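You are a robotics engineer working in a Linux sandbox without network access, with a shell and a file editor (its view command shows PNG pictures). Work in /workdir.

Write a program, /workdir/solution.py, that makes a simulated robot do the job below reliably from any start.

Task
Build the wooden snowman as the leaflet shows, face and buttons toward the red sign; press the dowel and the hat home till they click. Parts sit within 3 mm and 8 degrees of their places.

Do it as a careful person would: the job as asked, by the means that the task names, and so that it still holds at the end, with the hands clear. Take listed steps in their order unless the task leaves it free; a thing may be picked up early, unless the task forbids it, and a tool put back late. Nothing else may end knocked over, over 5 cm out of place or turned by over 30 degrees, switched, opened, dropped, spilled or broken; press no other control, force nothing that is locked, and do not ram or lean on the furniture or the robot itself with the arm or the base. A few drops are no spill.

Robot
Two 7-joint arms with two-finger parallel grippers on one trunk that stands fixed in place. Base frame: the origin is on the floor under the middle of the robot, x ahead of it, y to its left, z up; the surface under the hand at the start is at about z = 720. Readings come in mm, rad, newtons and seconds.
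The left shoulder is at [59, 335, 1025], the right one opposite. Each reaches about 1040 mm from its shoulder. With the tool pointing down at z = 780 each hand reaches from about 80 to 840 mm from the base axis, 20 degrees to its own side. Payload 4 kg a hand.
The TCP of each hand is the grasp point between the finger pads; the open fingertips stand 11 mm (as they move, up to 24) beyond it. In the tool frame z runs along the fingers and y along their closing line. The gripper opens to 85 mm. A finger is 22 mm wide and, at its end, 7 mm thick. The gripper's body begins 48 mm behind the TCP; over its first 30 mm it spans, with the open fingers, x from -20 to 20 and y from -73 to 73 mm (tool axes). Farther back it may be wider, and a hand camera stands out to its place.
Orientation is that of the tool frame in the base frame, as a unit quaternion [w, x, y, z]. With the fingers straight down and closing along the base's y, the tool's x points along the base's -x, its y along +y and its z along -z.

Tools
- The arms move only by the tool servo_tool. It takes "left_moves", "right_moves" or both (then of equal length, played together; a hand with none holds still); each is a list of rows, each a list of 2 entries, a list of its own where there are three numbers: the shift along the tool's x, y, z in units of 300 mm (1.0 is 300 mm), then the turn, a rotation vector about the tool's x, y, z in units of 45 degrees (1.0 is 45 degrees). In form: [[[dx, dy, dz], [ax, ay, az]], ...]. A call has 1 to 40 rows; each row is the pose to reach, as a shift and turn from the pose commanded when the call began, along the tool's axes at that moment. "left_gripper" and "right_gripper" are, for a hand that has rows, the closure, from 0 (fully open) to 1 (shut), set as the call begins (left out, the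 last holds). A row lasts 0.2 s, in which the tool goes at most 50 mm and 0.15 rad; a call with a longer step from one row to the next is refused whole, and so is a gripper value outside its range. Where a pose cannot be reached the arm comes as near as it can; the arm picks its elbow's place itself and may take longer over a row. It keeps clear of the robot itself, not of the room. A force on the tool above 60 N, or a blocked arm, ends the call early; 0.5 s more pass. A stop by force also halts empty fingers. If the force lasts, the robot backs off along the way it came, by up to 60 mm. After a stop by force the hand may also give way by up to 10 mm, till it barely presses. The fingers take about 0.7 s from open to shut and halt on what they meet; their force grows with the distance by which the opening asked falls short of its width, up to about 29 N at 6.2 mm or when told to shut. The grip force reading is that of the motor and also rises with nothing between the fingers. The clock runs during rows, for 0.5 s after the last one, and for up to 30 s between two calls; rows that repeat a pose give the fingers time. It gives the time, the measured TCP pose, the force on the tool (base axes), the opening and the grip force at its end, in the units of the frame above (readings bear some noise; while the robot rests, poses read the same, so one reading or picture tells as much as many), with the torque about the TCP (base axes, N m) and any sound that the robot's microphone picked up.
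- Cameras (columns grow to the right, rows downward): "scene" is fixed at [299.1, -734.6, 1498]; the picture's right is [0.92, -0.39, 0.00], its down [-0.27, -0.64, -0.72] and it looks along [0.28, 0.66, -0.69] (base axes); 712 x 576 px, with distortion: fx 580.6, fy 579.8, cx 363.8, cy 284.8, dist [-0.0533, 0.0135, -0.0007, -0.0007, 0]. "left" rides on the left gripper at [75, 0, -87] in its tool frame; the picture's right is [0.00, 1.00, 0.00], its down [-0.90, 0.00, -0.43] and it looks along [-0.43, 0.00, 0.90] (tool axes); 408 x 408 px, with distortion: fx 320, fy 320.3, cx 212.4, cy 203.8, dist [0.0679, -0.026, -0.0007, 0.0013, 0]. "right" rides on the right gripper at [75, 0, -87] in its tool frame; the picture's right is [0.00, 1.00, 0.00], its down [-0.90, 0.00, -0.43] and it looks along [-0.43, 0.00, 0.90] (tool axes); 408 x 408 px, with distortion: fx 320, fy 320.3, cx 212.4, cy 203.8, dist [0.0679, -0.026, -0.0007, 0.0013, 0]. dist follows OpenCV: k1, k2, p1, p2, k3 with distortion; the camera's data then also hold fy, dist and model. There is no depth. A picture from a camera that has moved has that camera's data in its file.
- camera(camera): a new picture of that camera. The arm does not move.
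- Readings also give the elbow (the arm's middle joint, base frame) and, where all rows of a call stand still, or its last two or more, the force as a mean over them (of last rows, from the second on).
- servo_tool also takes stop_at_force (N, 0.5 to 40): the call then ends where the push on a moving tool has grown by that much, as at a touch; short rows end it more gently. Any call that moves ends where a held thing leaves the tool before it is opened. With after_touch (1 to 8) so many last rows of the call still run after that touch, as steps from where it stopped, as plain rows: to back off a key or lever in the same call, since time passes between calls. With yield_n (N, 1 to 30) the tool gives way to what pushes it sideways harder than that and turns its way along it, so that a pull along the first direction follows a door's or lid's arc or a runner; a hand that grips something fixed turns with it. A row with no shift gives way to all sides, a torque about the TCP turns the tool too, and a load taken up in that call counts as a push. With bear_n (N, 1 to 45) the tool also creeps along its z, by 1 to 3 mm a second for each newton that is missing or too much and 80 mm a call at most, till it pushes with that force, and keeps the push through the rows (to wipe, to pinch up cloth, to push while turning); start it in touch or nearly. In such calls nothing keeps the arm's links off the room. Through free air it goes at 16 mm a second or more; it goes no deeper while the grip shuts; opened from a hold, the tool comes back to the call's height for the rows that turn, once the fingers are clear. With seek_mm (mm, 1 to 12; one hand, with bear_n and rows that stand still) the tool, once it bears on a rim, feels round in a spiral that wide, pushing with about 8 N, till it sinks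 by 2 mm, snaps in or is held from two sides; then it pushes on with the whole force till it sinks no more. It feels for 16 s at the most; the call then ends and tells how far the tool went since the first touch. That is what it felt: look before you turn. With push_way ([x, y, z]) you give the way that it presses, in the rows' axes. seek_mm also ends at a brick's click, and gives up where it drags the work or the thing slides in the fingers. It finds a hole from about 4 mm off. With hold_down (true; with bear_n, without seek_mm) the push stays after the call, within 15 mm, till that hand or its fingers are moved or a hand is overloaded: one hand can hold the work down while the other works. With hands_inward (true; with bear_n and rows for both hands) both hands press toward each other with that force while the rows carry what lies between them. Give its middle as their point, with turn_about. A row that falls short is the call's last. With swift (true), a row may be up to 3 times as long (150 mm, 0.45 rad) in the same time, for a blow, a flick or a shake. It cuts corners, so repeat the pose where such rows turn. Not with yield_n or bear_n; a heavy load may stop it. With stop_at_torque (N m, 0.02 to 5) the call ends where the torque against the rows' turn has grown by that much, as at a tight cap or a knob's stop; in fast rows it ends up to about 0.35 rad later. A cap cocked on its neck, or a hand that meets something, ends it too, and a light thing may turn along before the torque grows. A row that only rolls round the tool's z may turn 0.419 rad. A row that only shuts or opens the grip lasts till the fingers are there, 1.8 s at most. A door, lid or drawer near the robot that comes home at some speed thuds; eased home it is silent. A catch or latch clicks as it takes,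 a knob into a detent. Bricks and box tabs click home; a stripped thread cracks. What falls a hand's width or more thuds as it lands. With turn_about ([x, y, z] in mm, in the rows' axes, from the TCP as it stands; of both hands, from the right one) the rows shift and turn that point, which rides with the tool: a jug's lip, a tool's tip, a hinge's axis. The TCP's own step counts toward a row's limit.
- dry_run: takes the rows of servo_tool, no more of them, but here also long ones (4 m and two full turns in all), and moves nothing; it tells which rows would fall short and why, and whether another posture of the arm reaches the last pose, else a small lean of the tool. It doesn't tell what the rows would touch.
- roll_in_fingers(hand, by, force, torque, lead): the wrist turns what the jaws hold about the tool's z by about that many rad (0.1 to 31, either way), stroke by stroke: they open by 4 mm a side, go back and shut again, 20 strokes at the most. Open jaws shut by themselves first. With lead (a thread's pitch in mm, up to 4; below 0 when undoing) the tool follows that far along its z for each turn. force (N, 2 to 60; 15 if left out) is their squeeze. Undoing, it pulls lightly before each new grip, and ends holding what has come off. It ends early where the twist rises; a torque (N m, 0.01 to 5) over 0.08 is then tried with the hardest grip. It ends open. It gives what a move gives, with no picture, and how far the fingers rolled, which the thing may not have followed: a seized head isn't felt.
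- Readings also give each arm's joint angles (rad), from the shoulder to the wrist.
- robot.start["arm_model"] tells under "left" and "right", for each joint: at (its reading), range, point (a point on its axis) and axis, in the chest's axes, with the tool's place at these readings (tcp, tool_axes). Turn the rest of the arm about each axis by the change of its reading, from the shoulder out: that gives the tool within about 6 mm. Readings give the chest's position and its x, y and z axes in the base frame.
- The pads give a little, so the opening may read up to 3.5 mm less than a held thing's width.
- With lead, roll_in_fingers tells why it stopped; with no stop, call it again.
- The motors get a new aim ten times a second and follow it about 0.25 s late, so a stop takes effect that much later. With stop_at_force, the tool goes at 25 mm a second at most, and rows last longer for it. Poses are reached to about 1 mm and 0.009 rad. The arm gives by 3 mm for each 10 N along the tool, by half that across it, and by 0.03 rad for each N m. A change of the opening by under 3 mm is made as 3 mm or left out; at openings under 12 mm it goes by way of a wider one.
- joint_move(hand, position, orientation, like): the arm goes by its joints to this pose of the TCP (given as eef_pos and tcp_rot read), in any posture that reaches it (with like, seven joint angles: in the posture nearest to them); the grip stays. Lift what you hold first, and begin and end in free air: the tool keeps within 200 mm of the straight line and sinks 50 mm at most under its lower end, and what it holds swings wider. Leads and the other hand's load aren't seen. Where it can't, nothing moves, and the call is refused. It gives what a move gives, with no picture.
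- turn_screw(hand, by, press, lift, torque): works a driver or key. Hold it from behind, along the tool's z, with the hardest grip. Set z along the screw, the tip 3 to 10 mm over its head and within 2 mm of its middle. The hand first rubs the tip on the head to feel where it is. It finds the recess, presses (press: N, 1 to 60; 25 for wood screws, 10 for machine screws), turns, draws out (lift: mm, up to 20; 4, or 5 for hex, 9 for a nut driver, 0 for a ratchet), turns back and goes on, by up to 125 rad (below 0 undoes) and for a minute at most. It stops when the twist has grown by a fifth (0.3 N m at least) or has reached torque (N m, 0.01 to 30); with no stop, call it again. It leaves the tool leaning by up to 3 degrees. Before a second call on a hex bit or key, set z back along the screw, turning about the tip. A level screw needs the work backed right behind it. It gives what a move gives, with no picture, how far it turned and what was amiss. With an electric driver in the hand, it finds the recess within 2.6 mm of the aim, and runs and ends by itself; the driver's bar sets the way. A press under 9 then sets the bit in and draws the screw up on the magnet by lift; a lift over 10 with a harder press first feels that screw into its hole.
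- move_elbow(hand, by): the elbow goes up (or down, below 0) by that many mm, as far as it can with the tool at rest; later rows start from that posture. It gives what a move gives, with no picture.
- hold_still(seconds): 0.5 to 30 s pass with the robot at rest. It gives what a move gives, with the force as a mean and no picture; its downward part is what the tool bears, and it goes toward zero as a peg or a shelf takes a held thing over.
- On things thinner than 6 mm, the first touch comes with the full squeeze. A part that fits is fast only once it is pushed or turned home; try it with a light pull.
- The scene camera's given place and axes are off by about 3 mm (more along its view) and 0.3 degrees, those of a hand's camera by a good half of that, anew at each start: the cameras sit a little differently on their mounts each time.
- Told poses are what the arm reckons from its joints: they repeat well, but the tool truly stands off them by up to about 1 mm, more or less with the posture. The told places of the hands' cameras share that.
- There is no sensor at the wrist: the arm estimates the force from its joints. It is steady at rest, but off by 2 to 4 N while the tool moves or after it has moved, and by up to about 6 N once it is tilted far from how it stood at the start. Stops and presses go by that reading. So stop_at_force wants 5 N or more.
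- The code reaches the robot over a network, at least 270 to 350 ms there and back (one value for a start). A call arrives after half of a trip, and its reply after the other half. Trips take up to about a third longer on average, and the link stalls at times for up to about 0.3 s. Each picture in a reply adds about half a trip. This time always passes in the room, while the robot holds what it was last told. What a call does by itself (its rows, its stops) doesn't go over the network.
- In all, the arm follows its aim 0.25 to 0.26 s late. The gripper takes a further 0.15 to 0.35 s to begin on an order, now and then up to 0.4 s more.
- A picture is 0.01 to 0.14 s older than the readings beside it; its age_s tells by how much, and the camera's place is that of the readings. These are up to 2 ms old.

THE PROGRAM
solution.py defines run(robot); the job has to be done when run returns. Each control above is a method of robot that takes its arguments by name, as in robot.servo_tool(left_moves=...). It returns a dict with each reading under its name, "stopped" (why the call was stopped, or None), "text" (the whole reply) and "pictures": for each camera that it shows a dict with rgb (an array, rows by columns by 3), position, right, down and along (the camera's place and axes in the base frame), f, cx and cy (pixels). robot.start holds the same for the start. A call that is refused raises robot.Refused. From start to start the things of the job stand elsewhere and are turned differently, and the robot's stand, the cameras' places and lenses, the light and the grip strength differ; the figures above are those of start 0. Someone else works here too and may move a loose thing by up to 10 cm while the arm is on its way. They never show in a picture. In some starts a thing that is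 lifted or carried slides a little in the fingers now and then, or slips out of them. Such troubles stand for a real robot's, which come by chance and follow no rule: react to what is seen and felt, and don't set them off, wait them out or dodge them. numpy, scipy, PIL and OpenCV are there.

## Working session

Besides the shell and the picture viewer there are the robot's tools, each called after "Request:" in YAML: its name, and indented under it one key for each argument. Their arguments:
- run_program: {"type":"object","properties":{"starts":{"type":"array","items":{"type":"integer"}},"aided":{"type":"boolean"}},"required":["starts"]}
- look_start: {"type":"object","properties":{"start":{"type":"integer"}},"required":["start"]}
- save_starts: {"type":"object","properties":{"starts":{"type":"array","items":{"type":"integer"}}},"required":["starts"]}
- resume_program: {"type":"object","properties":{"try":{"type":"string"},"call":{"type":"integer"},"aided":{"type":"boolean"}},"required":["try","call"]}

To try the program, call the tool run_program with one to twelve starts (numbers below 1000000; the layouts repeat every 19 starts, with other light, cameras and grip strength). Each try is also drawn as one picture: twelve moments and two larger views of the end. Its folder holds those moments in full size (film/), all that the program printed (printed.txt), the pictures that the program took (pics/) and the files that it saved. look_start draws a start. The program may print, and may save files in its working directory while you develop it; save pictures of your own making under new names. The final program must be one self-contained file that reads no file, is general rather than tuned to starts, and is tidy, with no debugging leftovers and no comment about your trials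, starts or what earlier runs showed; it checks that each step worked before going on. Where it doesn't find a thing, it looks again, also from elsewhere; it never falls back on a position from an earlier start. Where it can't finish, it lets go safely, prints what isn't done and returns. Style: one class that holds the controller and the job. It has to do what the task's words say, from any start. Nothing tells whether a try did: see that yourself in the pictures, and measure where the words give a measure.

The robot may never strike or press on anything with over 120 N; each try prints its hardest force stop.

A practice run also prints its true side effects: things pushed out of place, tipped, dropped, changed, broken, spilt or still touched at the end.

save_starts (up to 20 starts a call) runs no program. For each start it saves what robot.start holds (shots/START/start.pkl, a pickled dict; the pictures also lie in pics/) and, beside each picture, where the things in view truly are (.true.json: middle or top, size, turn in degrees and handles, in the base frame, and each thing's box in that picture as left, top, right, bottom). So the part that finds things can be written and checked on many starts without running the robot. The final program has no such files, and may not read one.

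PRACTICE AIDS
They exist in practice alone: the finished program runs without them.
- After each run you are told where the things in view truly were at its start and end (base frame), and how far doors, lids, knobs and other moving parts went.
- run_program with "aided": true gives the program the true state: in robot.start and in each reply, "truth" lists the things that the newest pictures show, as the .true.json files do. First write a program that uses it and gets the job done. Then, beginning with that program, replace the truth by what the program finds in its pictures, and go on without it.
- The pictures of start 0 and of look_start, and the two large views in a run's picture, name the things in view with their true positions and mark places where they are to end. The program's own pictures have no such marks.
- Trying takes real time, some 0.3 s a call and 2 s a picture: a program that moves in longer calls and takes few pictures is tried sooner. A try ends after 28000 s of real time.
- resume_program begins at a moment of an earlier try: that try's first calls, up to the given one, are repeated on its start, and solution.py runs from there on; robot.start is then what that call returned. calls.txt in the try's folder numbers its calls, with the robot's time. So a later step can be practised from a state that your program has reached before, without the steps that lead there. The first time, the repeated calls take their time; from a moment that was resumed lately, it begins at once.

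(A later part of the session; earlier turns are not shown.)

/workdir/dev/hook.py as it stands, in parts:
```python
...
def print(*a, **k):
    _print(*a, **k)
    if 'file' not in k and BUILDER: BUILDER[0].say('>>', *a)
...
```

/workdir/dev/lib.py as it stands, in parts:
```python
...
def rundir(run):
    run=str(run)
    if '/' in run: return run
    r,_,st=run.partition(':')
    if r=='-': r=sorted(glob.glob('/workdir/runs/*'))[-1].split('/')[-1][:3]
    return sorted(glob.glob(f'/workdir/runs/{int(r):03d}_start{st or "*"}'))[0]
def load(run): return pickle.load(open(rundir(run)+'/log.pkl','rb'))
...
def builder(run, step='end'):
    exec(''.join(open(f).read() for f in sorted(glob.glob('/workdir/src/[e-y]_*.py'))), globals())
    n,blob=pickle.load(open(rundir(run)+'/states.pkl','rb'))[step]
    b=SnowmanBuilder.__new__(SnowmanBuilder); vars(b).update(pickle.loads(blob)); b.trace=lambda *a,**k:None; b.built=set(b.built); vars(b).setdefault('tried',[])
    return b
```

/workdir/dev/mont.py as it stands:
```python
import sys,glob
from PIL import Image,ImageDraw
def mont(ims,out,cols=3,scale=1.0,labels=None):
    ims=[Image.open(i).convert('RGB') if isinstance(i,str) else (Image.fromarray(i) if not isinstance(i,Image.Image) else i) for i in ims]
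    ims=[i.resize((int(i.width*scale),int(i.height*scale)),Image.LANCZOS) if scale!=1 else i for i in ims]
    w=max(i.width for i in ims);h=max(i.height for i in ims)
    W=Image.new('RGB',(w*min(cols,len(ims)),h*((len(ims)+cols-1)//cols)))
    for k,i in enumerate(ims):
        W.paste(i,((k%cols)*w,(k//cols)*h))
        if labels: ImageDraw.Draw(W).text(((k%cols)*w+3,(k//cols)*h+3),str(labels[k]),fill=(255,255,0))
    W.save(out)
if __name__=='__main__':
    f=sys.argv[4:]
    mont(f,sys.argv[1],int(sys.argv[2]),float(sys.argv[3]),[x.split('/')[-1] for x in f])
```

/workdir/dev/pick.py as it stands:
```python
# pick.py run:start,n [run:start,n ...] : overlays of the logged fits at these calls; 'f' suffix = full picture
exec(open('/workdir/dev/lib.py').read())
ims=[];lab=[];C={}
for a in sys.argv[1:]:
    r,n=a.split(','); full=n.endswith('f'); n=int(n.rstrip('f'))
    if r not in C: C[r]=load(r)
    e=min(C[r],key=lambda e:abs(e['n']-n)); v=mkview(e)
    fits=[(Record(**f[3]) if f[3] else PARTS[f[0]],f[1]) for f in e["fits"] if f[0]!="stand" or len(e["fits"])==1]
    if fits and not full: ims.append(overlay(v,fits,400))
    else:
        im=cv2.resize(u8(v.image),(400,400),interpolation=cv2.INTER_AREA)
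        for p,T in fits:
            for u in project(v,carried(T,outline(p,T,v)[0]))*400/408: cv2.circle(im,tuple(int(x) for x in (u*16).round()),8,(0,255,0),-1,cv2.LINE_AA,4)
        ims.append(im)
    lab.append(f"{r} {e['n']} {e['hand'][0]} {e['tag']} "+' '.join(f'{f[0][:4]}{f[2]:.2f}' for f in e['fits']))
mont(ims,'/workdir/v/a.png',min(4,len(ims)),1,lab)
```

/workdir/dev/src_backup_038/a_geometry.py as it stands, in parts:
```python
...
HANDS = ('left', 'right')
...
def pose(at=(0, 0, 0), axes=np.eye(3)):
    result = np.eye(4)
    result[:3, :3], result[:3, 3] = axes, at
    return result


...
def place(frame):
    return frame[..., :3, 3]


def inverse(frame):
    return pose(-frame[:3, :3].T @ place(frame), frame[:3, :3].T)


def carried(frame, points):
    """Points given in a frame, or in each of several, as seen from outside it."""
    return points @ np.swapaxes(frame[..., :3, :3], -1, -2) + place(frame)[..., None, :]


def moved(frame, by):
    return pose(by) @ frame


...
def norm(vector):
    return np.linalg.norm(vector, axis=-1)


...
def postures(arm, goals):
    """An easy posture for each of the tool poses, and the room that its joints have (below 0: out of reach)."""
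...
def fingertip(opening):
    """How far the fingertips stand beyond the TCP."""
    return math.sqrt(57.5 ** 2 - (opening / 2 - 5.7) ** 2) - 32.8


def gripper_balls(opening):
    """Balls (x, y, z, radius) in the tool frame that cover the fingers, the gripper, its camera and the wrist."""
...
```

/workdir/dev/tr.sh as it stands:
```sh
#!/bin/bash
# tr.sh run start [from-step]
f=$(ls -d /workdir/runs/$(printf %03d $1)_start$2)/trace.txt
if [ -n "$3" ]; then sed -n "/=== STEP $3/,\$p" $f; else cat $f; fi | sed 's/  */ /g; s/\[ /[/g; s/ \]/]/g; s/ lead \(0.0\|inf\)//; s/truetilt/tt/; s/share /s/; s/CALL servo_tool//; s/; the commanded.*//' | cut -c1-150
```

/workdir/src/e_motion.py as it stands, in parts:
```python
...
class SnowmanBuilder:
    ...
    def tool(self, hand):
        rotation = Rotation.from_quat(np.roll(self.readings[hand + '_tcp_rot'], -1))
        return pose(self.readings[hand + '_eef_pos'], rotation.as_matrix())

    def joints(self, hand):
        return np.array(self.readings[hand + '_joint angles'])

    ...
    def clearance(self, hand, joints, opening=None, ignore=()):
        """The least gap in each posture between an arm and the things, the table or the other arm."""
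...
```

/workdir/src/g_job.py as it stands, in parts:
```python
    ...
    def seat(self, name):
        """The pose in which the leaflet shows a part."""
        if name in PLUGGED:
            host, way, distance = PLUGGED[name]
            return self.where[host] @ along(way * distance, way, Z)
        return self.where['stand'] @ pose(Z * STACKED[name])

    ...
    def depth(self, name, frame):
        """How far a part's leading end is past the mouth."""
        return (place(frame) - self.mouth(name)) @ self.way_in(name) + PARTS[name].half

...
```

```bash
cd /workdir && dev/tr.sh 41 29 scarf | head -30; echo; dev/tr.sh 41 33 scarf | head -40; echo;  dev/tr.sh 41 26 scarf | head -20; python dev/pick.py 41:26,343f 41:26,407f 41:29,215 41:29,222f 41:33,182 41:33,196f 41:33,205f 41:33,221f
```

```text
[182 395s] === STEP scarf
[184 400s] inspect scarf l 1 [678.9 269.7 730.] az 133.4 tilt 1.1 s0.91 err [-5.1 1.7 0.] yaw -0.6 tt 0
[187 410s] inspect scarf l 2 [678.8 269.4 729.5] az 134.3 tilt 1.1 s0.87 err [-5.2 1.4 -0.5] yaw 0.3 tt 0
[187 410s] PLAN scarf left cost 35 pick az -31 tilt 10 camaz -31 put az 9 tilt 10 camaz 9 [641. -67. 834.] yaw 174 grip [-5. 0. 20.6]
[189 414s] take scarf l 1 [678.8 269.8 729.9] az 134.2 tilt 0.0 s0.99 err [-5.2 1.8 -0.1] yaw 0.2 tt 0
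[196 428s] see_load scarf l 1 [603.9 -49.3 902.7] az 174.5 tilt 0.4 s0.84 err [-5.1 -2.3 0.7] yaw 0.5 tt 1
[196 428s] see_host stand l 1 [641.4 -66.7 736.] az 174.4 tilt 0.0 s1.00 err [0.4 0.3 0.] yaw 0.4 tt 0
[196 428s] see_host dowel l 1 [647.9 -62.2 809.9] az -5.4 tilt 1.9 s0.65 err [5.9 4.8 -0.1] yaw -29.4 tt 1
[207 442s] see_load scarf l 1 [647.2 -59.6 887.8] az 172.0 tilt 2.7 s0.52 err [-4.8 -1.6 5.8] yaw -15.0 tt 51
[207 442s] pushed scarf short 2.0 clicks 1
[208 442s]  stopped in row 9 (left hand): the held thing left the tool
[211 449s] pushed scarf short -55.6 clicks 1
[218 465s] inspect scarf r 1 [642.4 -61.8 833.] az 158.8 tilt 2.5 s0.35 err [-10.6 6.2 -22.] yaw -59.2 tt 90
[220 469s] inspect scarf r 2 [642.4 -62.5 834.7] az 167.8 tilt 10.1 s0.36 err [-10.6 5.5 -20.3] yaw -50.2 tt 90
[224 478s] inspect scarf r 1 [639.7 -66.9 833.3] az 168.5 tilt 8.5 s0.33 err [-13.3 1.1 -21.7] yaw -49.5 tt 90
[226 482s] inspect scarf r 2 [640.9 -66.3 835.] az 167.9 tilt 8.5 s0.32 err [-12.1 1.7 -20.] yaw -50.1 tt 90
[252 546s] >> scarf: cannot see the scarf
[258 565s] inspect scarf r 1 [638. -67.9 832.5] az 173.6 tilt 7.1 s0.43 err [-15. 0.1 -22.5] yaw -44.4 tt 90
[260 569s] inspect scarf r 2 [638.4 -66.5 835.6] az 169.5 tilt 4.2 s0.30 err [-14.6 1.5 -19.4] yaw -48.5 tt 90
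[290 643s] >> scarf: cannot see the scarf
[296 660s] inspect scarf r 1 [639.2 -67.9 831.3] az 174.1 tilt 7.6 s0.39 err [-13.8 0.1 -23.7] yaw -43.9 tt 90
[298 664s] inspect scarf r 2 [638.5 -67.4 835.6] az 172.8 tilt 2.3 s0.32 err [-14.5 0.6 -19.4] yaw -45.2 tt 90
[330 741s] >> scarf: cannot see the scarf
[336 757s] inspect scarf r 1 [641.2 -68. 828.9] az 173.2 tilt 8.0 s0.39 err [-11.8 0. -26.1] yaw -44.8 tt 90
[338 761s] inspect scarf r 2 [641.9 -66.5 831.1] az 173.4 tilt 5.1 s0.28 err [-11.1 1.5 -23.9] yaw -44.6 tt 90
[368 841s] >> scarf: cannot see the scarf
[374 859s] inspect scarf r 1 [638.8 -68. 831.9] az 175.6 tilt 10.0 s0.37 err [-14.2 0. -23.1] yaw -42.4 tt 90
[376 863s] inspect scarf r 2 [641.9 -66.4 832.4] az 174.0 tilt 5.4 s0.31 err [-11.1 1.6 -22.6] yaw -44.0 tt 90
[408 945s] >> scarf: cannot see the scarf
[414 965s] inspect scarf r 1 [639.5 -68.2 830.4] az 164.9 tilt 5.9 s0.45 err [-13.5 -0.2 -24.6] yaw -53.1 tt 90

[162 341s] === STEP scarf
[164 345s] inspect scarf l 1 [507.6 345.2 729.2] az 167.3 tilt 2.3 s0.91 err [-5.4 -0.8 -0.8] yaw 0.3 tt 0
[166 348s] inspect scarf l 2 [508. 345.4 729.7] az 166.9 tilt 1.6 s0.91 err [-5. -0.6 -0.3] yaw -0.1 tt 0
[166 348s] PLAN scarf left cost 37 pick az -8 tilt 10 camaz -8 put az 5 tilt 10 camaz 5 [646. -65. 834.] yaw 180 grip [-5. -0. 20.6]
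[168 353s] take scarf l 1 [507.9 345.5 729.9] az 167.0 tilt 0.0 s0.99 err [-5.1 -0.5 -0.1] yaw -0.0 tt 0
[176 372s] see_load scarf l 1 [609.2 -54. 901.2] az 178.8 tilt 0.6 s0.81 err [-4.8 -3. 0.2] yaw 0.8 tt 1
[176 372s] see_host stand l 1 [646.2 -64.9 736.] az 179.7 tilt 0.0 s0.98 err [0.2 0.1 -0.] yaw -0.3 tt 0
[176 372s] see_host dowel l 1 [652.6 -60.8 810.] az -0.2 tilt 0.4 s0.57 err [6.6 4.2 -0.] yaw -0.2 tt 0
[185 384s]  stopped in row 2 (left hand): the held thing left the tool
[187 386s] see_load scarf l 1 [652.2 -60.6 886.9] az 175.1 tilt 26.9 s0.81 err [-4.8 -2.6 1.9] yaw -5.9 tt 32
[187 386s] pushed scarf short 1.1 clicks 1
[188 386s]  None ['heard: thud']
[190 392s] pushed scarf short -55.5 clicks 1
[195 404s] inspect scarf r 1 [646.8 -65.3 836.3] az 0.0 tilt 0.0 s0.00 err [-88.2 -29.3 106.3] yaw -130.0 tt 0
[199 411s] inspect scarf r 1 [644.9 -64.9 830.1] az 176.6 tilt 9.5 s0.36 err [-90.1 -28.9 100.1] yaw 46.6 tt 0
[201 416s] inspect scarf r 2 [647.3 -64.5 827.2] az 178.8 tilt 17.1 s0.35 err [-87.7 -28.5 97.2] yaw 48.8 tt 0
[210 443s] inspect scarf r 1 [729.3 -33. 730.4] az 129.3 tilt 0.8 s0.93 err [-5.7 3. 0.4] yaw -0.7 tt 0
[212 449s] inspect scarf r 2 [730.3 -33.4 729.4] az 130.7 tilt 0.3 s0.93 err [-4.7 2.6 -0.6] yaw 0.7 tt 0
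[212 449s] PLAN scarf right cost 35 pick az -4 tilt 10 camaz -4 put az 45 tilt 10 camaz 45 [646. -65. 834.] yaw -180 grip [-5. 0. 20.6]
[216 465s] take scarf r 1 [730. -33.3 729.8] az 130.7 tilt 0.0 s0.97 err [-5. 2.7 -0.2] yaw 0.7 tt 0
[221 474s] >> scarf: there is no free way to the snowman with the scarf
[221 474s] >> scarf: there is no free way to a free place on the board
[221 474s] >> scarf: there is no free way to a free place on the board
[221 474s] >> scarf: there is no free way to a free place on the board
[221 474s] >> scarf: there is no free way to a free place on the board
[221 474s] >> scarf: there is no free way to a free place on the board
[221 474s] === FAILED scarf
[221 474s] >> Not done: scarf, head, brim, crown, nose, left twig, right twig

[159 348s] === STEP scarf
[161 352s] inspect scarf l 1 [490.4 238.9 729.8] az -151.6 tilt 2.3 s0.98 err [-3.6 -4.1 -0.2] yaw 0.4 tt 0
[163 355s] inspect scarf l 2 [490.7 238.9 730.5] az -151.7 tilt 1.8 s0.94 err [-3.3 -4.1 0.5] yaw 0.3 tt 0
[163 355s] PLAN scarf left cost 29 pick az 177 tilt 0 camaz 33 put az 5 tilt 0 camaz 5 [596. -16. 834.] yaw 180 grip [-0. -0. 19.6]
[165 361s] take scarf l 1 [490.6 239. 729.8] az -151.8 tilt 0.0 s0.97 err [-3.4 -4. -0.2] yaw 0.2 tt 0
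[169 366s]  stopped in row 2 (left hand): the held thing left the tool
[172 376s] see_load scarf l 1 [572.6 -5.3 922.3] az 179.6 tilt 1.3 s0.82 err [-5.4 -2.3 -0.7] yaw 0.6 tt 1
[172 376s] see_host stand l 1 [596.1 -16.2 736.] az 179.9 tilt 0.0 s0.98 err [0.1 -0.2 -0.] yaw -0.1 tt 0
[172 376s] see_host dowel l 1 [597.6 -15.1 810.] az -0.0 tilt 0.5 s1.00 err [0.6 0.9 0.] yaw 90.0 tt 0
[182 389s] see_load scarf l 1 [598.5 -15.5 887.1] az 179.0 tilt 4.4 s0.74 err [-4.5 -2.5 1.1] yaw -0.0 tt 8
[182 389s] pushed scarf short 1.1 clicks 1
[186 396s] pushed scarf short -46.9 clicks 1
[193 414s] inspect scarf r 1 [596.9 -16. 837.5] az 177.9 tilt 4.5 s0.89 err [-6.1 -3. 3.5] yaw -1.1 tt 1
[195 418s] inspect scarf r 2 [598.7 -16. 833.9] az 178.7 tilt 1.6 s0.88 err [-4.3 -3. -0.1] yaw -0.3 tt 1
[195 418s] === DONE scarf
[195 418s] === STEP head
[197 423s] inspect head l 1 [506.1 93.2 740.9] az -15.6 tilt 0.8 s0.98 lead 1.4 err [-0.9 -0.8 -1.1] yaw -0.6 tt 0
[200 431s] inspect head l 2 [507.2 93.9 742.2] az -15.1 tilt 0.5 s0.85 lead 3.8 err [0.2 -0.1 0.2] yaw -0.1 tt 0
[200 431s] PLAN head left cost 12 pick az -140 tilt 0 camaz -0 put az -166 tilt 0 camaz -166 [596. -17. 854.] yaw 179 grip [-0. -0. 11.1]
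[202 436s] take head l 1 [506.8 94.2 742.] az -15.1 tilt 0.0 s0.95 err [-0.2 0.2 -0.] yaw -0.1 tt 0
```

```bash
cd /workdir && python dev/pick.py 41:26,343f 41:26,407f 41:29,196f 41:29,196 41:33,176f 41:33,176 41:29,207f 41:29,220f
```

```text
(no output)
```

View /workdir/v/a.png

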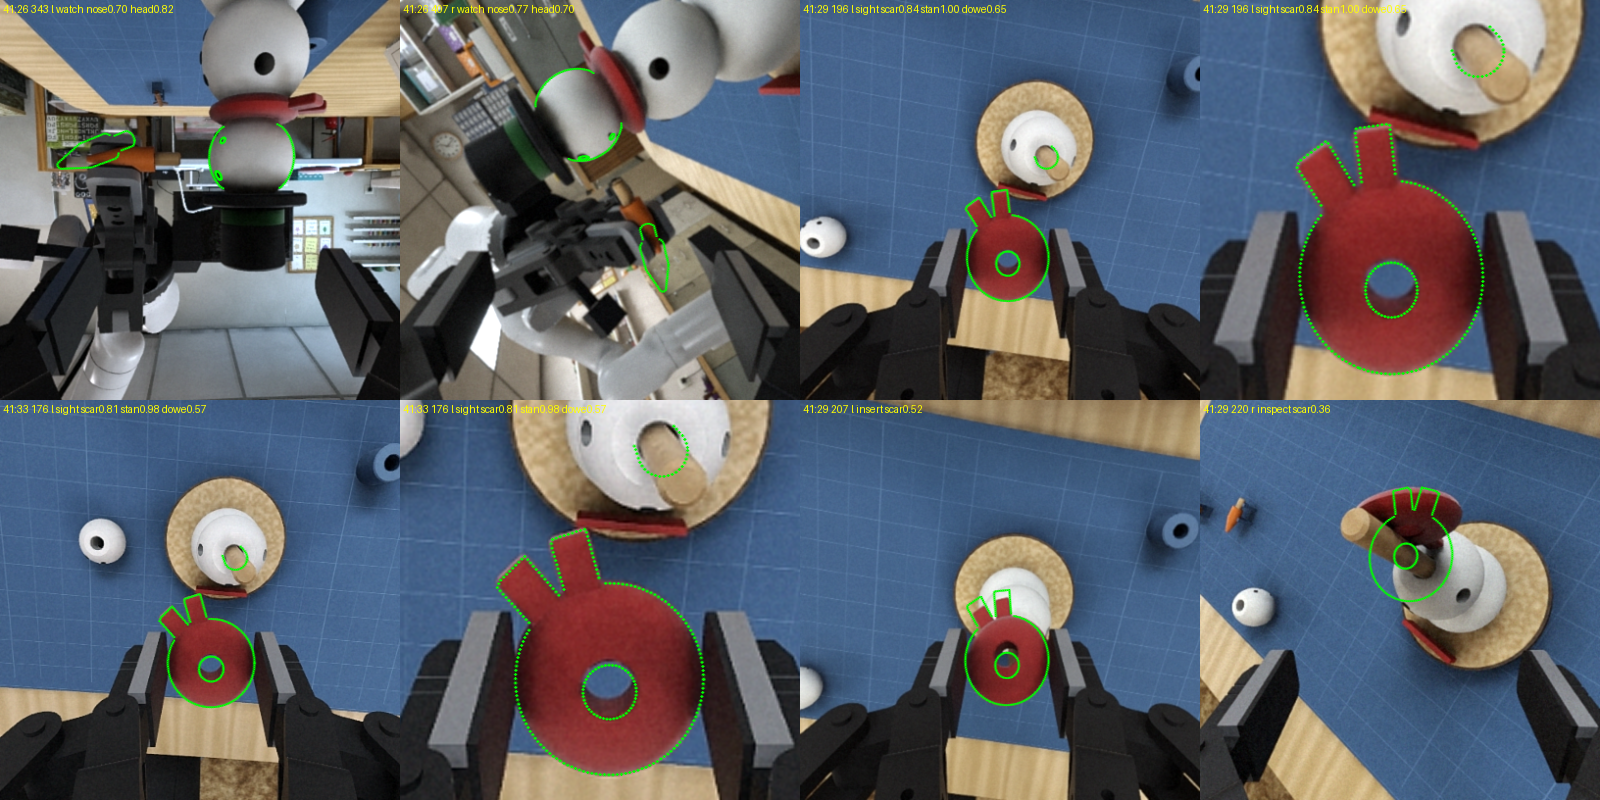

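```bash
cd /workdir && dev/tr.sh 41 31 nose | head -50; echo; dev/tr.sh 41 35 nose | head -50
```

```text
[306 626s] === STEP nose
[308 630s] inspect nose l 1 [536.4 154.8 742.6] az -102.9 tilt 90.0 s0.96 err [1.4 -0.2 0.6] yaw 0.3 tt 0
[310 633s] inspect nose l 2 [536.3 154.8 742.7] az 104.8 tilt 90.1 s0.98 err [1.3 -0.2 0.7] yaw 0.3 tt 0
[310 633s] PLAN nose right cost 70 pick az 0 tilt 45 camaz -180 put az -0 tilt 45 camaz 180 [500. 20. 731.] yaw 0 grip [12.1 0. 17.3]
[314 647s] take nose r 1 [535.4 154.3 742.] az -179.9 tilt 90.0 s1.00 err [0.4 -0.7 0.] yaw 0.1 tt 0
[321 660s] see_load nose r 1 [499.6 19.9 756.3] az -89.8 tilt 90.0 s0.92 err [0.6 -0.1 0.3] yaw 0.0 tt 0
[333 684s] inspect nose l 1 [500.8 20.7 731.8] az 178.0 tilt 90.6 s1.00 err [1.8 0.7 0.8] yaw 0.2 tt 0
[335 688s] inspect nose l 2 [500.3 20.5 731.2] az 139.0 tilt 90.1 s1.00 err [1.3 0.5 0.2] yaw 0.1 tt 0
[335 688s] PLAN nose right cost 33 pick az 0 tilt 5 camaz -180 put az 85 tilt 60 camaz 176 [567. -115. 854.] yaw -89 grip [-8.8 0. 21.9]
[340 704s] take nose r 1 [499.8 20.5 731.5] az 179.9 tilt 90.0 s1.00 err [0.8 0.5 0.5] yaw -0.1 tt 0
[349 727s] see_load nose r 1 [593.6 -150.8 873.1] az -177.0 tilt 90.2 s0.97 err [0.6 -0.8 0.1] yaw 0.2 tt 59
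[349 727s] see_host stand r 1 [593.5 -115.6 736.] az 180.0 tilt 0.0 s1.00 err [-0.5 -0.6 -0.] yaw -0.0 tt 0
[349 727s] see_host head r 1 [594.2 -115. 854.] az 179.5 tilt 0.7 s0.95 err [0.2 0. 0.] yaw -0.5 tt 0
[352 735s] see_load nose l 1 [543.8 -113.8 853.8] az -105.2 tilt 90.1 s0.81 err [1.8 0.2 -0.2] yaw -1.2 tt 60
[352 735s] watch head l 1 [594.5 -115. 854.] az 179.5 tilt 0.6 s0.84 err [0.5 0. -0.] yaw -0.5 tt 0
[352 735s] >> nose: no hand can get there
[356 751s] see_load nose r 1 [500. -240.1 756.1] az 90.8 tilt 90.9 s0.56 err [2. -0.1 0.1] yaw 0.3 tt 1
[368 772s] inspect nose r 1 [499.4 -240.7 731.1] az -26.0 tilt 88.8 s0.98 err [0.4 -0.7 0.1] yaw -0.5 tt 0
[370 776s] inspect nose r 2 [499. -240.8 730.3] az 164.5 tilt 91.0 s0.95 err [0. -0.8 -0.7] yaw 0.3 tt 0
[370 776s] PLAN nose right cost 33 pick az 0 tilt 5 camaz -180 put az 83 tilt 61 camaz 175 [568. -114. 854.] yaw -91 grip [-8.8 0. 21.9]
[372 781s] take nose r 1 [498.8 -240.2 731.5] az -180.0 tilt 90.0 s0.96 err [-0.2 -0.2 0.5] yaw 0.0 tt 0
[381 802s] see_load nose r 1 [581.5 -161.4 873.5] az -86.1 tilt 89.9 s0.97 err [0.5 -0.4 0.5] yaw -0.1 tt 61
[381 802s] see_host stand r 1 [593.4 -115.9 736.] az 179.5 tilt 0.0 s1.00 err [-0.6 -0.9 -0.] yaw -0.5 tt 0
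[381 802s] see_host head r 1 [594.4 -115. 854.] az 179.1 tilt 1.1 s0.97 err [0.4 -0. 0.] yaw -0.9 tt 0
[384 811s] see_load nose l 1 [544.8 -114.1 853.8] az -105.5 tilt 90.2 s0.97 err [1.8 -1.1 -0.2] yaw -1.0 tt 61
[384 811s] watch head l 1 [594.5 -115. 853.9] az 179.1 tilt 1.1 s0.83 err [0.5 -0. -0.1] yaw -0.9 tt 0
[384 811s] >> nose: no hand can get there
[388 828s] see_load nose r 1 [499.7 -240.1 755.8] az 90.7 tilt 91.1 s0.73 err [1.7 -0.1 0.8] yaw 0.1 tt 0
[399 847s] inspect nose r 1 [499.2 -239.6 731.2] az -14.2 tilt 88.5 s1.00 err [1.2 0.4 0.2] yaw -0.3 tt 0
[401 851s] inspect nose r 2 [498.8 -239.6 731.] az 175.8 tilt 91.0 s0.98 err [0.8 0.4 -0.] yaw 0.4 tt 0
[401 851s] PLAN nose right cost 58 pick az 0 tilt 5 camaz -180 put az 84 tilt 61 camaz 175 [567. -114. 854.] yaw -91 grip [-8.8 0. 21.9]
[403 856s] take nose r 1 [499. -239.6 731.5] az -180.0 tilt 90.0 s0.97 err [1. 0.4 0.5] yaw 0.0 tt 0
[413 879s] see_load nose r 1 [581.5 -161.3 874.3] az -78.4 tilt 89.8 s1.00 err [0.5 -0.3 0.3] yaw 0.3 tt 59
[413 879s] see_host stand r 1 [593.5 -115.7 736.] az 179.7 tilt 0.0 s1.00 err [-0.5 -0.7 -0.] yaw -0.3 tt 0
[413 879s] see_host head r 1 [594.5 -114.7 854.] az 179.3 tilt 1.5 s0.95 err [0.5 0.3 -0.] yaw -0.7 tt 0
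[416 887s] see_load nose l 1 [543.9 -113.8 853.9] az -90.8 tilt 90.0 s0.88 err [1.9 -0.8 -0.1] yaw -1.5 tt 61
[416 887s] watch head l 1 [594.5 -114.6 854.2] az 179.3 tilt 1.4 s0.82 err [0.5 0.4 0.2] yaw -0.7 tt 0
[416 887s] >> nose: no hand can get there
[420 904s] see_load nose r 1 [499.8 -239.4 756.1] az 91.3 tilt 90.9 s0.55 err [0.8 0.6 1.1] yaw 0.8 tt 1
[433 926s] inspect nose r 1 [499.1 -239.8 731.6] az -6.4 tilt 87.6 s1.00 err [0.1 0.2 0.6] yaw -1.0 tt 0
[435 930s] inspect nose r 2 [498.9 -239.7 732.1] az -39.8 tilt 89.2 s1.00 err [-0.1 0.3 1.1] yaw -0.7 tt 0
[435 930s] PLAN nose right cost 83 pick az -1 tilt 5 camaz 179 put az 83 tilt 62 camaz 174 [567. -113. 854.] yaw -91 grip [-8.8 0. 21.9]
[437 935s] take nose r 1 [499. -239.9 731.5] az -0.4 tilt 90.0 s0.97 err [0. 0.1 0.5] yaw -0.4 tt 0
[446 956s] see_load nose r 1 [580.6 -160. 873.7] az -82.0 tilt 89.8 s1.00 err [0.6 0. -0.3] yaw -0.2 tt 61
[446 956s] see_host stand r 1 [592.9 -115.8 736.] az 179.1 tilt 0.0 s1.00 err [-1.1 -0.8 -0.] yaw -0.9 tt 0
[446 956s] see_host head r 1 [594. -114.9 854.] az 179.2 tilt 1.8 s0.96 err [-0. 0.1 -0.] yaw -0.8 tt 0
[449 965s] see_load nose l 1 [543.7 -114.1 853.9] az -88.6 tilt 89.9 s1.00 err [1.7 -1.1 -0.1] yaw -0.4 tt 61
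[449 965s] watch head l 1 [594.7 -114.9 854.1] az 179.2 tilt 1.7 s0.76 err [0.7 0.1 0.1] yaw -0.8 tt 0
[449 965s] >> nose: no hand can get there
[453 983s] see_load nose r 1 [500.3 -239.9 756.6] az 90.5 tilt 90.3 s0.64 err [1.3 0.1 0.6] yaw 1.3 tt 1

[304 629s] === STEP nose
[306 633s] inspect nose l 1 [535.6 153.6 741.6] az 7.2 tilt 89.4 s0.94 err [0.6 -1.4 -0.4] yaw -0.0 tt 0
[308 638s] inspect nose l 2 [535.9 153.4 740.5] az 130.5 tilt 90.2 s0.96 err [0.9 -1.6 -1.5] yaw 0.5 tt 0
[308 638s] PLAN nose right cost 68 pick az 1 tilt 45 camaz -179 put az -0 tilt 45 camaz 180 [500. 20. 731.] yaw 0 grip [12.1 0. 17.3]
[313 656s] take nose r 1 [537.1 155.8 742.] az -179.9 tilt 90.0 s0.98 err [2.1 0.8 0.] yaw 0.1 tt 0
[320 667s] see_load nose r 1 [500.1 20.4 756.7] az -0.0 tilt 90.0 s0.94 err [2.1 0.4 -0.3] yaw -0.5 tt 2
[330 688s] inspect nose l 1 [498.2 18.3 731.4] az -172.7 tilt 90.8 s0.98 err [0.2 -0.7 0.4] yaw 0.6 tt 0
[332 693s] inspect nose l 2 [498.3 18.4 731.2] az -160.0 tilt 90.3 s0.98 err [0.3 -0.6 0.2] yaw 0.5 tt 0
[332 693s] PLAN nose right cost 30 pick az 1 tilt 5 camaz -179 put az 84 tilt 60 camaz 176 [571. -114. 854.] yaw -90 grip [-8.8 0. 21.9]
[335 703s] take nose r 1 [499.3 20.1 731.5] az -179.7 tilt 90.0 s0.97 err [1.3 1.1 0.5] yaw 0.3 tt 0
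[342 718s]  stopped in row 16 (right hand): the held thing left the tool
[342 722s] >> nose: the nose slipped out of the fingers
[349 739s] inspect nose r 1 [570.1 -115.5 854.9] az -0.1 tilt 88.9 s0.44 err [23.1 -87.5 122.9] yaw 31.6 tt 82
[351 744s] inspect nose r 2 [568.7 -114.2 854.6] az 141.1 tilt 90.6 s0.43 err [21.7 -86.2 122.6] yaw 32.5 tt 82
[362 776s] inspect nose r 1 [546.3 -24.5 739.1] az -39.8 tilt 87.0 s0.96 err [-0.7 3.5 7.1] yaw -0.6 tt 82
[364 780s] inspect nose r 2 [548.5 -27.9 732.7] az 18.7 tilt 89.0 s0.99 err [1.5 0.1 0.7] yaw -0.4 tt 82
[364 780s] PLAN nose right cost 30 pick az -38 tilt 5 camaz 142 put az 84 tilt 60 camaz 175 [570. -114. 854.] yaw -90 grip [-8.8 0. 21.9]
[366 786s] take nose r 1 [548.5 -28.4 731.5] az -38.3 tilt 90.0 s0.96 err [1.5 -0.4 -0.5] yaw -0.3 tt 82
[374 807s] see_load nose r 1 [584.1 -160.7 874.3] az -154.6 tilt 90.1 s0.72 err [1.1 1.3 0.3] yaw -0.1 tt 158
[374 807s] see_host stand r 1 [596.6 -113.4 736.] az 179.0 tilt 0.0 s1.00 err [0.6 0.6 0.] yaw 0.0 tt 0
[374 807s] see_host head r 1 [597.8 -112.1 854.1] az 179.8 tilt 0.6 s0.94 err [0.8 0.9 0.1] yaw -1.2 tt 0
[377 816s] see_load nose l 1 [546. -113.1 855.4] az -131.3 tilt 90.4 s0.90 err [-0. -0.1 0.4] yaw -1.2 tt 158
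[377 816s] watch head l 1 [596. -112.1 853.9] az 179.8 tilt 0.5 s0.85 err [-1. 0.9 -0.1] yaw -1.2 tt 0
[377 816s] >> nose: no hand can get there
[380 831s] see_load nose r 1 [500. -239.8 756.3] az 52.4 tilt 91.2 s0.86 err [1. 0.2 0.3] yaw -0.3 tt 98
[393 855s] inspect nose r 1 [502. -238.5 731.9] az -73.7 tilt 89.7 s0.99 err [1. -0.5 -0.1] yaw -0.1 tt 71
[395 859s] inspect nose r 2 [502.4 -238.8 731.2] az -162.4 tilt 90.3 s0.99 err [1.4 -0.8 -0.8] yaw -0.2 tt 71
[395 859s] PLAN nose right cost 28 pick az -38 tilt 5 camaz 142 put az 84 tilt 61 camaz 176 [569. -112. 854.] yaw -90 grip [-8.8 0. 21.9]
[397 863s] take nose r 1 [502.3 -238.4 731.5] az 141.8 tilt 90.0 s0.99 err [1.3 -0.4 -0.5] yaw -0.2 tt 71
[405 882s] see_load nose r 1 [582.9 -159.2 874.3] az -137.3 tilt 90.9 s0.88 err [0.9 0.8 0.3] yaw -0.2 tt 127
[405 882s] see_host stand r 1 [596.3 -113. 736.] az 179.2 tilt 0.0 s1.00 err [0.3 1. 0.] yaw 0.2 tt 0
[405 882s] see_host head r 1 [597.8 -111.7 854.1] az -179.6 tilt 1.0 s0.96 err [0.8 1.3 0.1] yaw -0.6 tt 0
[408 892s] see_load nose l 1 [544.6 -113.2 854.9] az -77.1 tilt 89.8 s0.78 err [-0.4 -1.2 0.9] yaw -1.0 tt 127
[408 892s] watch head l 1 [595.9 -111.7 853.7] az -179.6 tilt 0.9 s0.88 err [-1.1 1.3 -0.3] yaw -0.6 tt 0
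[408 892s] >> nose: no hand can get there
[411 906s] see_load nose r 1 [500.3 -240. 756.] az 53.1 tilt 91.0 s0.86 err [-0.7 1. 1.] yaw 0.6 tt 64
[424 930s] inspect nose r 1 [500.5 -240.1 733.] az -32.8 tilt 88.9 s0.99 err [0.5 -0.1 2.] yaw -0.2 tt 60
[426 934s] inspect nose r 2 [501.3 -240.5 731.5] az -57.9 tilt 89.9 s0.99 err [1.3 -0.5 0.5] yaw -0.3 tt 60
[426 934s] PLAN nose right cost 53 pick az -37 tilt 5 camaz 143 put az 85 tilt 61 camaz 176 [569. -112. 854.] yaw -89 grip [-8.8 0. 21.9]
[428 938s] take nose r 1 [501.4 -240.2 731.5] az -37.2 tilt 90.0 s0.99 err [1.4 -0.2 0.5] yaw -0.2 tt 60
[436 958s] see_load nose r 1 [583.5 -159.6 874.2] az -86.4 tilt 89.9 s0.83 err [0.5 0.4 0.2] yaw -0.4 tt 124
[436 958s] see_host stand r 1 [596.7 -113.3 736.] az 179.4 tilt 0.0 s1.00 err [0.7 0.7 0.] yaw 0.4 tt 0
[436 958s] see_host head r 1 [598.1 -111.7 854.2] az -179.8 tilt 1.3 s0.97 err [1.1 1.3 0.2] yaw -0.8 tt 0
[439 967s] see_load nose l 1 [546. -111.9 854.6] az -55.5 tilt 89.2 s0.81 err [-1. 0.1 0.6] yaw 0.7 tt 124
[439 967s] watch head l 1 [595.7 -111.7 853.5] az -179.8 tilt 1.2 s0.89 err [-1.3 1.3 -0.5] yaw -0.8 tt 0
[439 967s] >> nose: no hand can get there
[442 983s] see_load nose r 1 [500.3 -239.8 756.3] az 52.7 tilt 89.5 s0.67 err [0.3 1.2 1.3] yaw -0.0 tt 63
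[456 1007s] inspect nose r 1 [501.2 -241.3 732.3] az -33.6 tilt 89.1 s0.99 err [0.2 -0.3 1.3] yaw -0.1 tt 60
[458 1011s] inspect nose r 2 [501.8 -241.7 731.1] az -179.9 tilt 90.1 s0.99 err [0.8 -0.7 0.1] yaw -0.1 tt 60
[458 1011s] PLAN nose right cost 77 pick az -37 tilt 5 camaz 143 put az 84 tilt 61 camaz 175 [569. -111. 854.] yaw -90 grip [-8.8 0. 21.9]
```

```bash
cd /workdir && cat dev/yaws.py; for s in 21 23 25 28 30 32 36; do python dev/yaws.py 41:$s | tail -4; done; nproc; du -sh runs
```

```text
# yaws.py run:start : true yaws and places as the job goes on (only changes)
exec(open('/workdir/dev/lib.py').read())
L=load(sys.argv[1]); last={}
for e in L:
    out=[]
    for t in e['truth'] or []:
        n=NAMES.get(t['name'])
        if n in ('stand','buttoned ball','scarf','head','crown') and (n=='stand' or t['centre'][2]>790):
            v=(t['centre'][0],t['centre'][1],t['yaw'] if n!='crown' else 0)
            if n not in last or abs(np.subtract(v,last[n])).max()>1.5: out.append(f"{n} {v[0]:.0f},{v[1]:.0f} y{v[2]:.0f}"); last[n]=v
    if out: print(e['n'],e['tag'],[f[0] for f in e['fits']][:1],'|',' | '.join(out))
305 inspect ['crown'] | head 595,-64 y-91 | crown 594,-64 y0
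379 inspect ['nose'] | scarf 598,-62 y-90
442 inspect ['left twig'] | buttoned ball 594,-65 y-88 | scarf 599,-62 y-88 | head 595,-65 y-88
531 inspect ['buttoned ball'] | buttoned ball 595,-65 y-90 | scarf 600,-62 y-90 | head 595,-64 y-90
458 inspect ['left twig'] | buttoned ball 645,-116 y-88 | scarf 649,-113 y-90
511 inspect ['right twig'] | buttoned ball 644,-114 y-88 | scarf 649,-111 y-89
521 inspect ['right twig'] | buttoned ball 644,-115 y-93 | scarf 649,-113 y-93 | head 644,-115 y-93
545 inspect ['buttoned ball'] | buttoned ball 644,-114 y-90 | scarf 649,-112 y-90 | head 644,-114 y-90
557 inspect ['nose'] | head 597,35 y-106 | stand 597,34 y-90
571 inspect ['nose'] | scarf 601,35 y-111
625 inspect ['left twig'] | buttoned ball 597,34 y-88 | scarf 602,35 y-105 | head 598,34 y-99 | crown 598,35 y0
724 inspect ['head'] | head 597,35 y-90
239 find_stand [] | head 597,-66 y-90
289 sight ['crown'] | crown 595,-91 y0
308 inspect ['crown'] | crown 596,-66 y0
498 inspect ['right twig'] | scarf 600,-62 y-90 | head 596,-64 y-90
568 inspect ['right twig'] | buttoned ball 597,-63 y-94 | scarf 601,-61 y-94
585 inspect ['right twig'] | head 597,-63 y-94 | crown 597,-62 y0
611 inspect ['buttoned ball'] | buttoned ball 596,-63 y-91 | scarf 601,-61 y-91 | head 596,-63 y-90
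637 inspect ['crown'] | head 597,-65 y-91 | crown 596,-66 y0
477 inspect ['left twig'] | buttoned ball 642,-116 y-86 | scarf 647,-113 y-86 | head 642,-115 y-83
563 inspect ['buttoned ball'] | buttoned ball 642,-115 y-91 | scarf 646,-113 y-91 | head 641,-115 y-88
587 inspect ['head'] | head 641,-115 y-92
611 inspect ['crown'] | scarf 648,-113 y-92 | head 643,-115 y-92 | crown 643,-115 y0
398 inspect ['nose'] | buttoned ball 596,-65 y-92 | scarf 601,-63 y-93
460 inspect ['left twig'] | buttoned ball 596,-66 y-94 | head 597,-65 y-92
512 inspect ['right twig'] | head 597,-65 y-94
551 inspect ['buttoned ball'] | buttoned ball 596,-67 y-90 | scarf 600,-64 y-90 | head 596,-67 y-90 | crown 596,-67 y0
2
2.7G	runs
```

```bash
cd /workdir && cat >> dev/lib.py <<'EOF'
def at_call(run, n, step='end'):
    """an offline builder as it stood after call n (things as at the last picture before it)"""
    b=builder(run, step)
    for k,name,kw,aim,fn,r in pickle.load(open(rundir(run)+'/calls.pkl','rb')):
        if k<=n: b.readings.update(r)
    e=[e for e in load(run) if e['n']<=n][-1]
    b.where=dict(e['where']); b.built=set(e['built']); b.held={h:l and Record(**l) for h,l in e['held'].items()}
    b.aim={h:b.tool(h) for h in HANDS}
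    b.trace_push=b.trace_plan=b.trace
    return b
EOF
cat > dev/t_a.py <<'EOF'
exec(open('/workdir/dev/lib.py').read())
b=at_call('41:31',352)
print({h:(place(b.tool(h)).round(), b.joints(h)) for h in HANDS})
hand='right'; load_=b.held[hand]; name='nose'; full=b.depth(name,b.seat(name))
at=lambda d: b.seat(name) @ pose((0,0,full-d)) @ inverse(load_.grip)
others=[at(-12),at(full)]
end=place(b.where['crown']@pose(Z*13))
own, wide = gripper_balls(0), gripper_balls(25)
for azimuth, tilt in itertools.product(range(0, 360, 15), (0, 10, 20, 30, 45, 60)):
    a = tool(end, azimuth, tilt, 180) @ pose((11 if tilt else 0, 0, -fingertip(0)))
    gap = min([50] + [(norm(carried(a, own[:, :3])[:, None] - carried(other, wide[:, :3])) - own[:, 3:] - wide[:, 3]).min() for other in others])
    if gap>12:
        g=moved(a,Z*12); j,room=postures(b.arms['left'],[g])
        print(azimuth,tilt,f'gap {gap:.0f} room {room[0]:.2f} clr {b.clearance("left",j,0)[0]:.1f} clr2 {b.clearance("left",j,0,("other arm",))[0]:.1f} open {b.clearance("left",j,85)[0]:.1f}', j[0].round(2))
EOF
python dev/t_a.py
```

```text
{'left': (array([572., -85., 902.]), array([-0.28,  1.21, -1.  ,  1.62, -0.76,  0.36, -1.03])), 'right': (array([ 532., -133.,  865.]), array([-0.58,  0.99, -0.67,  1.84, -0.85,  0.7 , -2.31]))}
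0 0 gap 16 room -0.07 clr 11.8 clr2 11.8 open 20.0 [ 0.64  1.18 -0.58  0.23  0.54  1.76 -0.77]
0 10 gap 16 room 0.36 clr 12.5 clr2 12.5 open 25.2 [ 0.57  1.03 -0.65  0.66  0.69  1.46 -0.95]
15 0 gap 20 room -0.07 clr 11.8 clr2 11.8 open 32.1 [ 0.64  1.18 -0.58  0.23  0.54  1.76 -1.03]
15 10 gap 22 room 0.28 clr 12.5 clr2 12.5 open 35.7 [ 0.6   1.06 -0.63  0.58  0.7   1.53 -1.19]
30 0 gap 20 room -0.07 clr 11.8 clr2 11.8 open 38.5 [ 0.64  1.18 -0.58  0.23  0.54  1.76 -1.29]
30 10 gap 28 room 0.16 clr 12.5 clr2 12.5 open 38.8 [ 0.65  1.1  -0.6   0.46  0.7   1.62 -1.41]
30 20 gap 17 room 0.33 clr 12.9 clr2 12.9 open 34.4 [ 0.68  1.05 -0.61  0.63  0.87  1.54 -1.56]
45 0 gap 20 room -0.07 clr 11.7 clr2 11.7 open 38.3 [ 0.64  1.18 -0.58  0.23  0.54  1.76 -1.55]
45 10 gap 30 room 0.00 clr 12.6 clr2 12.6 open 38.8 [ 0.69  1.16 -0.56  0.3   0.7   1.73 -1.61]
45 20 gap 24 room 0.05 clr 13.0 clr2 13.0 open 32.5 [ 0.77  1.16 -0.54  0.35  0.85  1.73 -1.68]
45 30 gap 13 room 0.07 clr 13.2 clr2 13.2 open 20.8 [ 0.84  1.18 -0.52  0.37  0.99  1.74 -1.74]
60 0 gap 19 room -0.07 clr 11.7 clr2 11.7 open 26.8 [ 0.64  1.18 -0.58  0.23  0.54  1.76 -1.82]
60 10 gap 28 room -1.00 clr 12.1 clr2 12.1 open 31.8 [ 0.77  1.28 -0.55 -0.01  0.73  1.91 -1.75]
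60 20 gap 20 room -1.00 clr 10.8 clr2 10.8 open 21.8 [ 0.83  1.27 -0.54  0.06  0.87  1.91 -1.81]
75 0 gap 20 room -0.07 clr 11.7 clr2 11.7 open 15.7 [ 0.64  1.18 -0.58  0.23  0.54  1.76 -2.08]
75 10 gap 24 room -1.00 clr 10.7 clr2 10.7 open 22.0 [ 0.77  1.29 -0.63 -0.03  0.8   1.95 -2.01]
75 20 gap 14 room -1.00 clr 10.7 clr2 17.9 open 17.7 [ 0.84  1.29 -0.6   0.02  0.9   1.99 -2.05]
90 0 gap 18 room -0.07 clr 11.7 clr2 11.7 open 4.9 [ 0.64  1.18 -0.58  0.23  0.54  1.76 -2.34]
90 10 gap 18 room -1.00 clr 11.3 clr2 11.3 open 13.2 [ 0.77  1.3  -0.59 -0.06  0.73  2.   -2.26]
105 0 gap 13 room -0.07 clr 11.7 clr2 11.7 open -2.8 [ 0.64  1.18 -0.58  0.23  0.54  1.76 -2.6 ]
105 10 gap 14 room -1.00 clr 10.1 clr2 16.9 open 4.3 [ 0.77  1.31 -0.58 -0.08  0.69  2.04 -2.51]
135 45 gap 16 room -1.00 clr 53.7 clr2 144.3 open 53.7 [ 0.91  1.39 -0.83 -0.21  0.82  2.52 -3.1 ]
135 60 gap 14 room -1.00 clr 79.6 clr2 181.5 open 79.6 [ 0.95  1.38 -0.99 -0.22  0.93  2.63  3.13]
150 20 gap 14 room -1.00 clr 10.7 clr2 76.7 open 8.1 [ 0.78  1.37 -0.66 -0.2   0.6   2.25  2.99]
150 30 gap 19 room -1.00 clr 40.9 clr2 110.8 open 42.5 [ 0.81  1.38 -0.74 -0.23  0.64  2.38  2.96]
150 45 gap 24 room -1.00 clr 52.0 clr2 135.6 open 52.0 [ 0.84  1.39 -0.92 -0.25  0.73  2.53  2.9 ]
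150 60 gap 25 room -1.00 clr 77.7 clr2 165.2 open 77.7 [ 0.87  1.37 -1.13 -0.25  0.83  2.64  2.82]
165 10 gap 13 room -1.00 clr 1.7 clr2 25.4 open -23.0 [ 0.73  1.34 -0.61 -0.18  0.55  2.1   2.75]
165 20 gap 17 room -1.00 clr 4.0 clr2 72.4 open -7.2 [ 0.74  1.37 -0.68 -0.22  0.55  2.24  2.73]
165 30 gap 20 room -1.00 clr 26.5 clr2 108.0 open 23.2 [ 0.76  1.39 -0.8  -0.26  0.59  2.37  2.7 ]
165 45 gap 23 room -1.00 clr 88.2 clr2 147.9 open 86.0 [ 0.74  1.28 -1.7  -0.32  1.33  2.46  2.7 ]
165 60 gap 26 room -1.00 clr 69.0 clr2 117.0 open 69.0 [ 0.53  1.35 -1.2   0.25  0.48  2.4   2.27]
180 0 gap 16 room -0.06 clr 11.8 clr2 11.8 open 20.0 [ 0.64  1.18 -0.58  0.24  0.54  1.76  2.37]
180 10 gap 13 room -1.00 clr 6.0 clr2 19.2 open -15.7 [ 0.72  1.34 -0.61 -0.18  0.52  2.08  2.49]
180 20 gap 15 room -1.00 clr 1.0 clr2 58.9 open -20.1 [ 0.71  1.38 -0.69 -0.24  0.49  2.22  2.48]
180 30 gap 18 room -1.00 clr 11.3 clr2 89.9 open -0.9 [ 0.72  1.4  -0.86 -0.29  0.55  2.33  2.45]
180 45 gap 22 room -1.00 clr 26.0 clr2 93.4 open 23.3 [ 0.49  1.32 -0.97  0.25  0.36  2.2   2.23]
180 60 gap 26 room -1.00 clr 44.2 clr2 93.0 open 41.0 [ 0.44  1.38 -1.06  0.25  0.3   2.3   2.16]
195 0 gap 20 room -0.06 clr 11.8 clr2 11.8 open 32.1 [ 0.64  1.18 -0.58  0.24  0.54  1.76  2.11]
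195 20 gap 14 room -1.00 clr 6.0 clr2 40.7 open -20.0 [ 0.68  1.38 -0.69 -0.25  0.43  2.17  2.23]
195 30 gap 17 room -1.00 clr 11.0 clr2 67.9 open -16.0 [ 0.68  1.4  -1.02 -0.31  0.62  2.26  2.23]
195 45 gap 22 room -1.00 clr 16.0 clr2 66.8 open 1.5 [ 0.42  1.33 -0.93  0.25  0.26  2.09  2.06]
195 60 gap 26 room -1.00 clr 31.0 clr2 65.3 open 24.9 [ 0.36  1.41 -0.99  0.25  0.16  2.18  2.03]
210 0 gap 20 room -0.06 clr 11.8 clr2 11.8 open 30.6 [ 0.64  1.18 -0.58  0.24  0.54  1.76  1.85]
210 20 gap 14 room -1.00 clr 6.7 clr2 19.2 open 8.1 [ 0.65  1.38 -0.68 -0.25  0.38  2.11  1.98]
210 30 gap 17 room -1.00 clr 10.7 clr2 42.3 open -6.2 [ 0.66  1.36 -1.4  -0.32  0.96  2.13  2.06]
210 45 gap 22 room -1.00 clr 24.1 clr2 45.4 open -0.8 [ 0.36  1.34 -0.9   0.25  0.16  1.96  1.89]
210 60 gap 27 room -1.00 clr 37.6 clr2 37.6 open 9.3 [ 0.29  1.43 -0.96  0.25  0.04  2.03  1.9 ]
225 0 gap 20 room -0.06 clr 11.7 clr2 11.7 open 31.5 [ 0.64  1.18 -0.58  0.24  0.54  1.76  1.59]
225 20 gap 14 room -1.00 clr 10.3 clr2 10.3 open 30.1 [ 0.64  1.39 -0.74 -0.3   0.42  2.06  1.76]
225 30 gap 17 room -1.00 clr 10.2 clr2 10.2 open 26.5 [ 0.44  1.28 -0.71  0.15  0.16  1.84  1.7 ]
225 45 gap 22 room -1.00 clr 13.4 clr2 13.4 open 15.9 [ 0.32  1.33 -0.82  0.25  0.04  1.82  1.73]
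225 60 gap 26 room -1.00 clr 18.5 clr2 23.6 open 8.9 [ 0.24  1.43 -0.9   0.25 -0.09  1.86  1.77]
240 0 gap 19 room -0.07 clr 11.7 clr2 11.7 open 26.8 [ 0.64  1.18 -0.58  0.23  0.54  1.76  1.32]
240 10 gap 13 room 0.06 clr 12.4 clr2 12.4 open 20.3 [ 0.53  1.14 -0.63  0.36  0.4   1.66  1.33]
240 20 gap 15 room 0.16 clr 12.9 clr2 12.9 open 23.7 [ 0.42  1.13 -0.66  0.46  0.25  1.57  1.38]
240 30 gap 18 room 0.22 clr 13.2 clr2 13.2 open 27.5 [ 0.33  1.14 -0.68  0.52  0.09  1.52  1.46]
240 45 gap 22 room 0.26 clr 13.4 clr2 13.4 open 33.8 [ 0.21  1.21 -0.71  0.56 -0.13  1.49  1.6 ]
240 60 gap 26 room 0.25 clr 13.3 clr2 13.3 open 36.8 [ 0.14  1.31 -0.72  0.55 -0.34  1.52  1.72]
255 0 gap 20 room -0.07 clr 11.7 clr2 11.7 open 15.7 [ 0.64  1.18 -0.58  0.23  0.54  1.76  1.06]
255 10 gap 16 room 0.20 clr 12.4 clr2 12.4 open 8.1 [ 0.5   1.09 -0.65  0.5   0.42  1.54  1.03]
255 20 gap 17 room 0.40 clr 12.9 clr2 12.9 open 11.6 [ 0.36  1.04 -0.7   0.7   0.28  1.36  1.09]
255 30 gap 20 room 0.54 clr 13.2 clr2 13.2 open 15.5 [ 0.23  1.02 -0.72  0.84  0.11  1.22  1.2 ]
255 45 gap 23 room 0.68 clr 13.4 clr2 13.4 open 21.8 [ 0.09  1.05 -0.72  0.98 -0.18  1.08  1.46]
255 60 gap 26 room 0.76 clr 13.3 clr2 13.3 open 28.2 [-0.    1.12 -0.69  1.06 -0.5   1.05  1.77]
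270 0 gap 18 room -0.07 clr 11.7 clr2 11.7 open 4.9 [ 0.64  1.18 -0.58  0.23  0.54  1.76  0.8 ]
270 10 gap 18 room 0.30 clr 12.4 clr2 12.4 open -1.7 [ 0.48  1.05 -0.66  0.6   0.45  1.46  0.74]
270 20 gap 21 room 0.57 clr 12.9 clr2 12.9 open 1.1 [ 0.32  0.98 -0.72  0.87  0.34  1.2   0.78]
270 30 gap 22 room 0.76 clr 13.2 clr2 13.2 open 4.5 [ 0.18  0.94 -0.75  1.06  0.19  0.98  0.9 ]
270 45 gap 24 room 0.97 clr 13.4 clr2 13.4 open 10.3 [ 0.03  0.93 -0.74  1.27 -0.2   0.73  1.28]
270 60 gap 25 room 1.11 clr 13.3 clr2 13.3 open 16.2 [-0.06  0.98 -0.67  1.41 -0.77  0.68  1.88]
285 0 gap 13 room -0.07 clr 11.7 clr2 11.7 open -2.8 [ 0.64  1.18 -0.58  0.23  0.54  1.76  0.54]
285 10 gap 14 room 0.37 clr 12.4 clr2 12.4 open -6.3 [ 0.47  1.03 -0.68  0.67  0.49  1.4   0.45]
285 20 gap 21 room 0.68 clr 12.9 clr2 12.9 open -5.0 [ 0.31  0.93 -0.75  0.98  0.44  1.09  0.44]
285 30 gap 24 room 0.92 clr 13.2 clr2 13.2 open -3.1 [ 0.16  0.88 -0.8   1.22  0.36  0.8   0.5 ]
285 45 gap 24 room 1.04 clr 13.4 clr2 13.4 open 0.8 [-0.    0.87 -0.82  1.49  0.03  0.41  0.86]
285 60 gap 25 room 0.87 clr 13.3 clr2 13.3 open 5.3 [-0.23  1.07 -1.07  1.66 -0.12  0.12  1.23]
300 20 gap 16 room 0.76 clr 12.9 clr2 12.9 open -4.8 [ 0.31  0.9  -0.77  1.06  0.57  1.03  0.07]
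300 30 gap 22 room 1.02 clr 13.2 clr2 13.2 open -4.4 [ 0.17  0.85 -0.85  1.32  0.64  0.72 -0.  ]
300 45 gap 24 room 0.90 clr 13.4 clr2 13.4 open -4.0 [ 0.09  0.77 -0.74  1.63  0.55  0.2   0.06]
300 60 gap 24 room 0.68 clr 13.2 clr2 13.2 open -2.5 [-0.05  0.87 -0.83  1.85  0.21 -0.27  0.55]
315 30 gap 14 room 1.07 clr 11.2 clr2 13.2 open -10.0 [ 0.22  0.84 -0.88  1.37  0.92  0.76 -0.51]
315 45 gap 18 room 0.82 clr 11.2 clr2 13.3 open -10.7 [ 0.47  0.62 -0.28  1.71  0.85  0.07 -0.67]
315 60 gap 24 room 0.58 clr 13.2 clr2 13.2 open -8.6 [ 0.25  0.73 -0.57  1.95 -0.21 -0.51  0.55]
345 10 gap 12 room 0.41 clr 12.4 clr2 12.4 open 14.0 [ 0.53  1.01 -0.67  0.71  0.66  1.41 -0.7 ]
```

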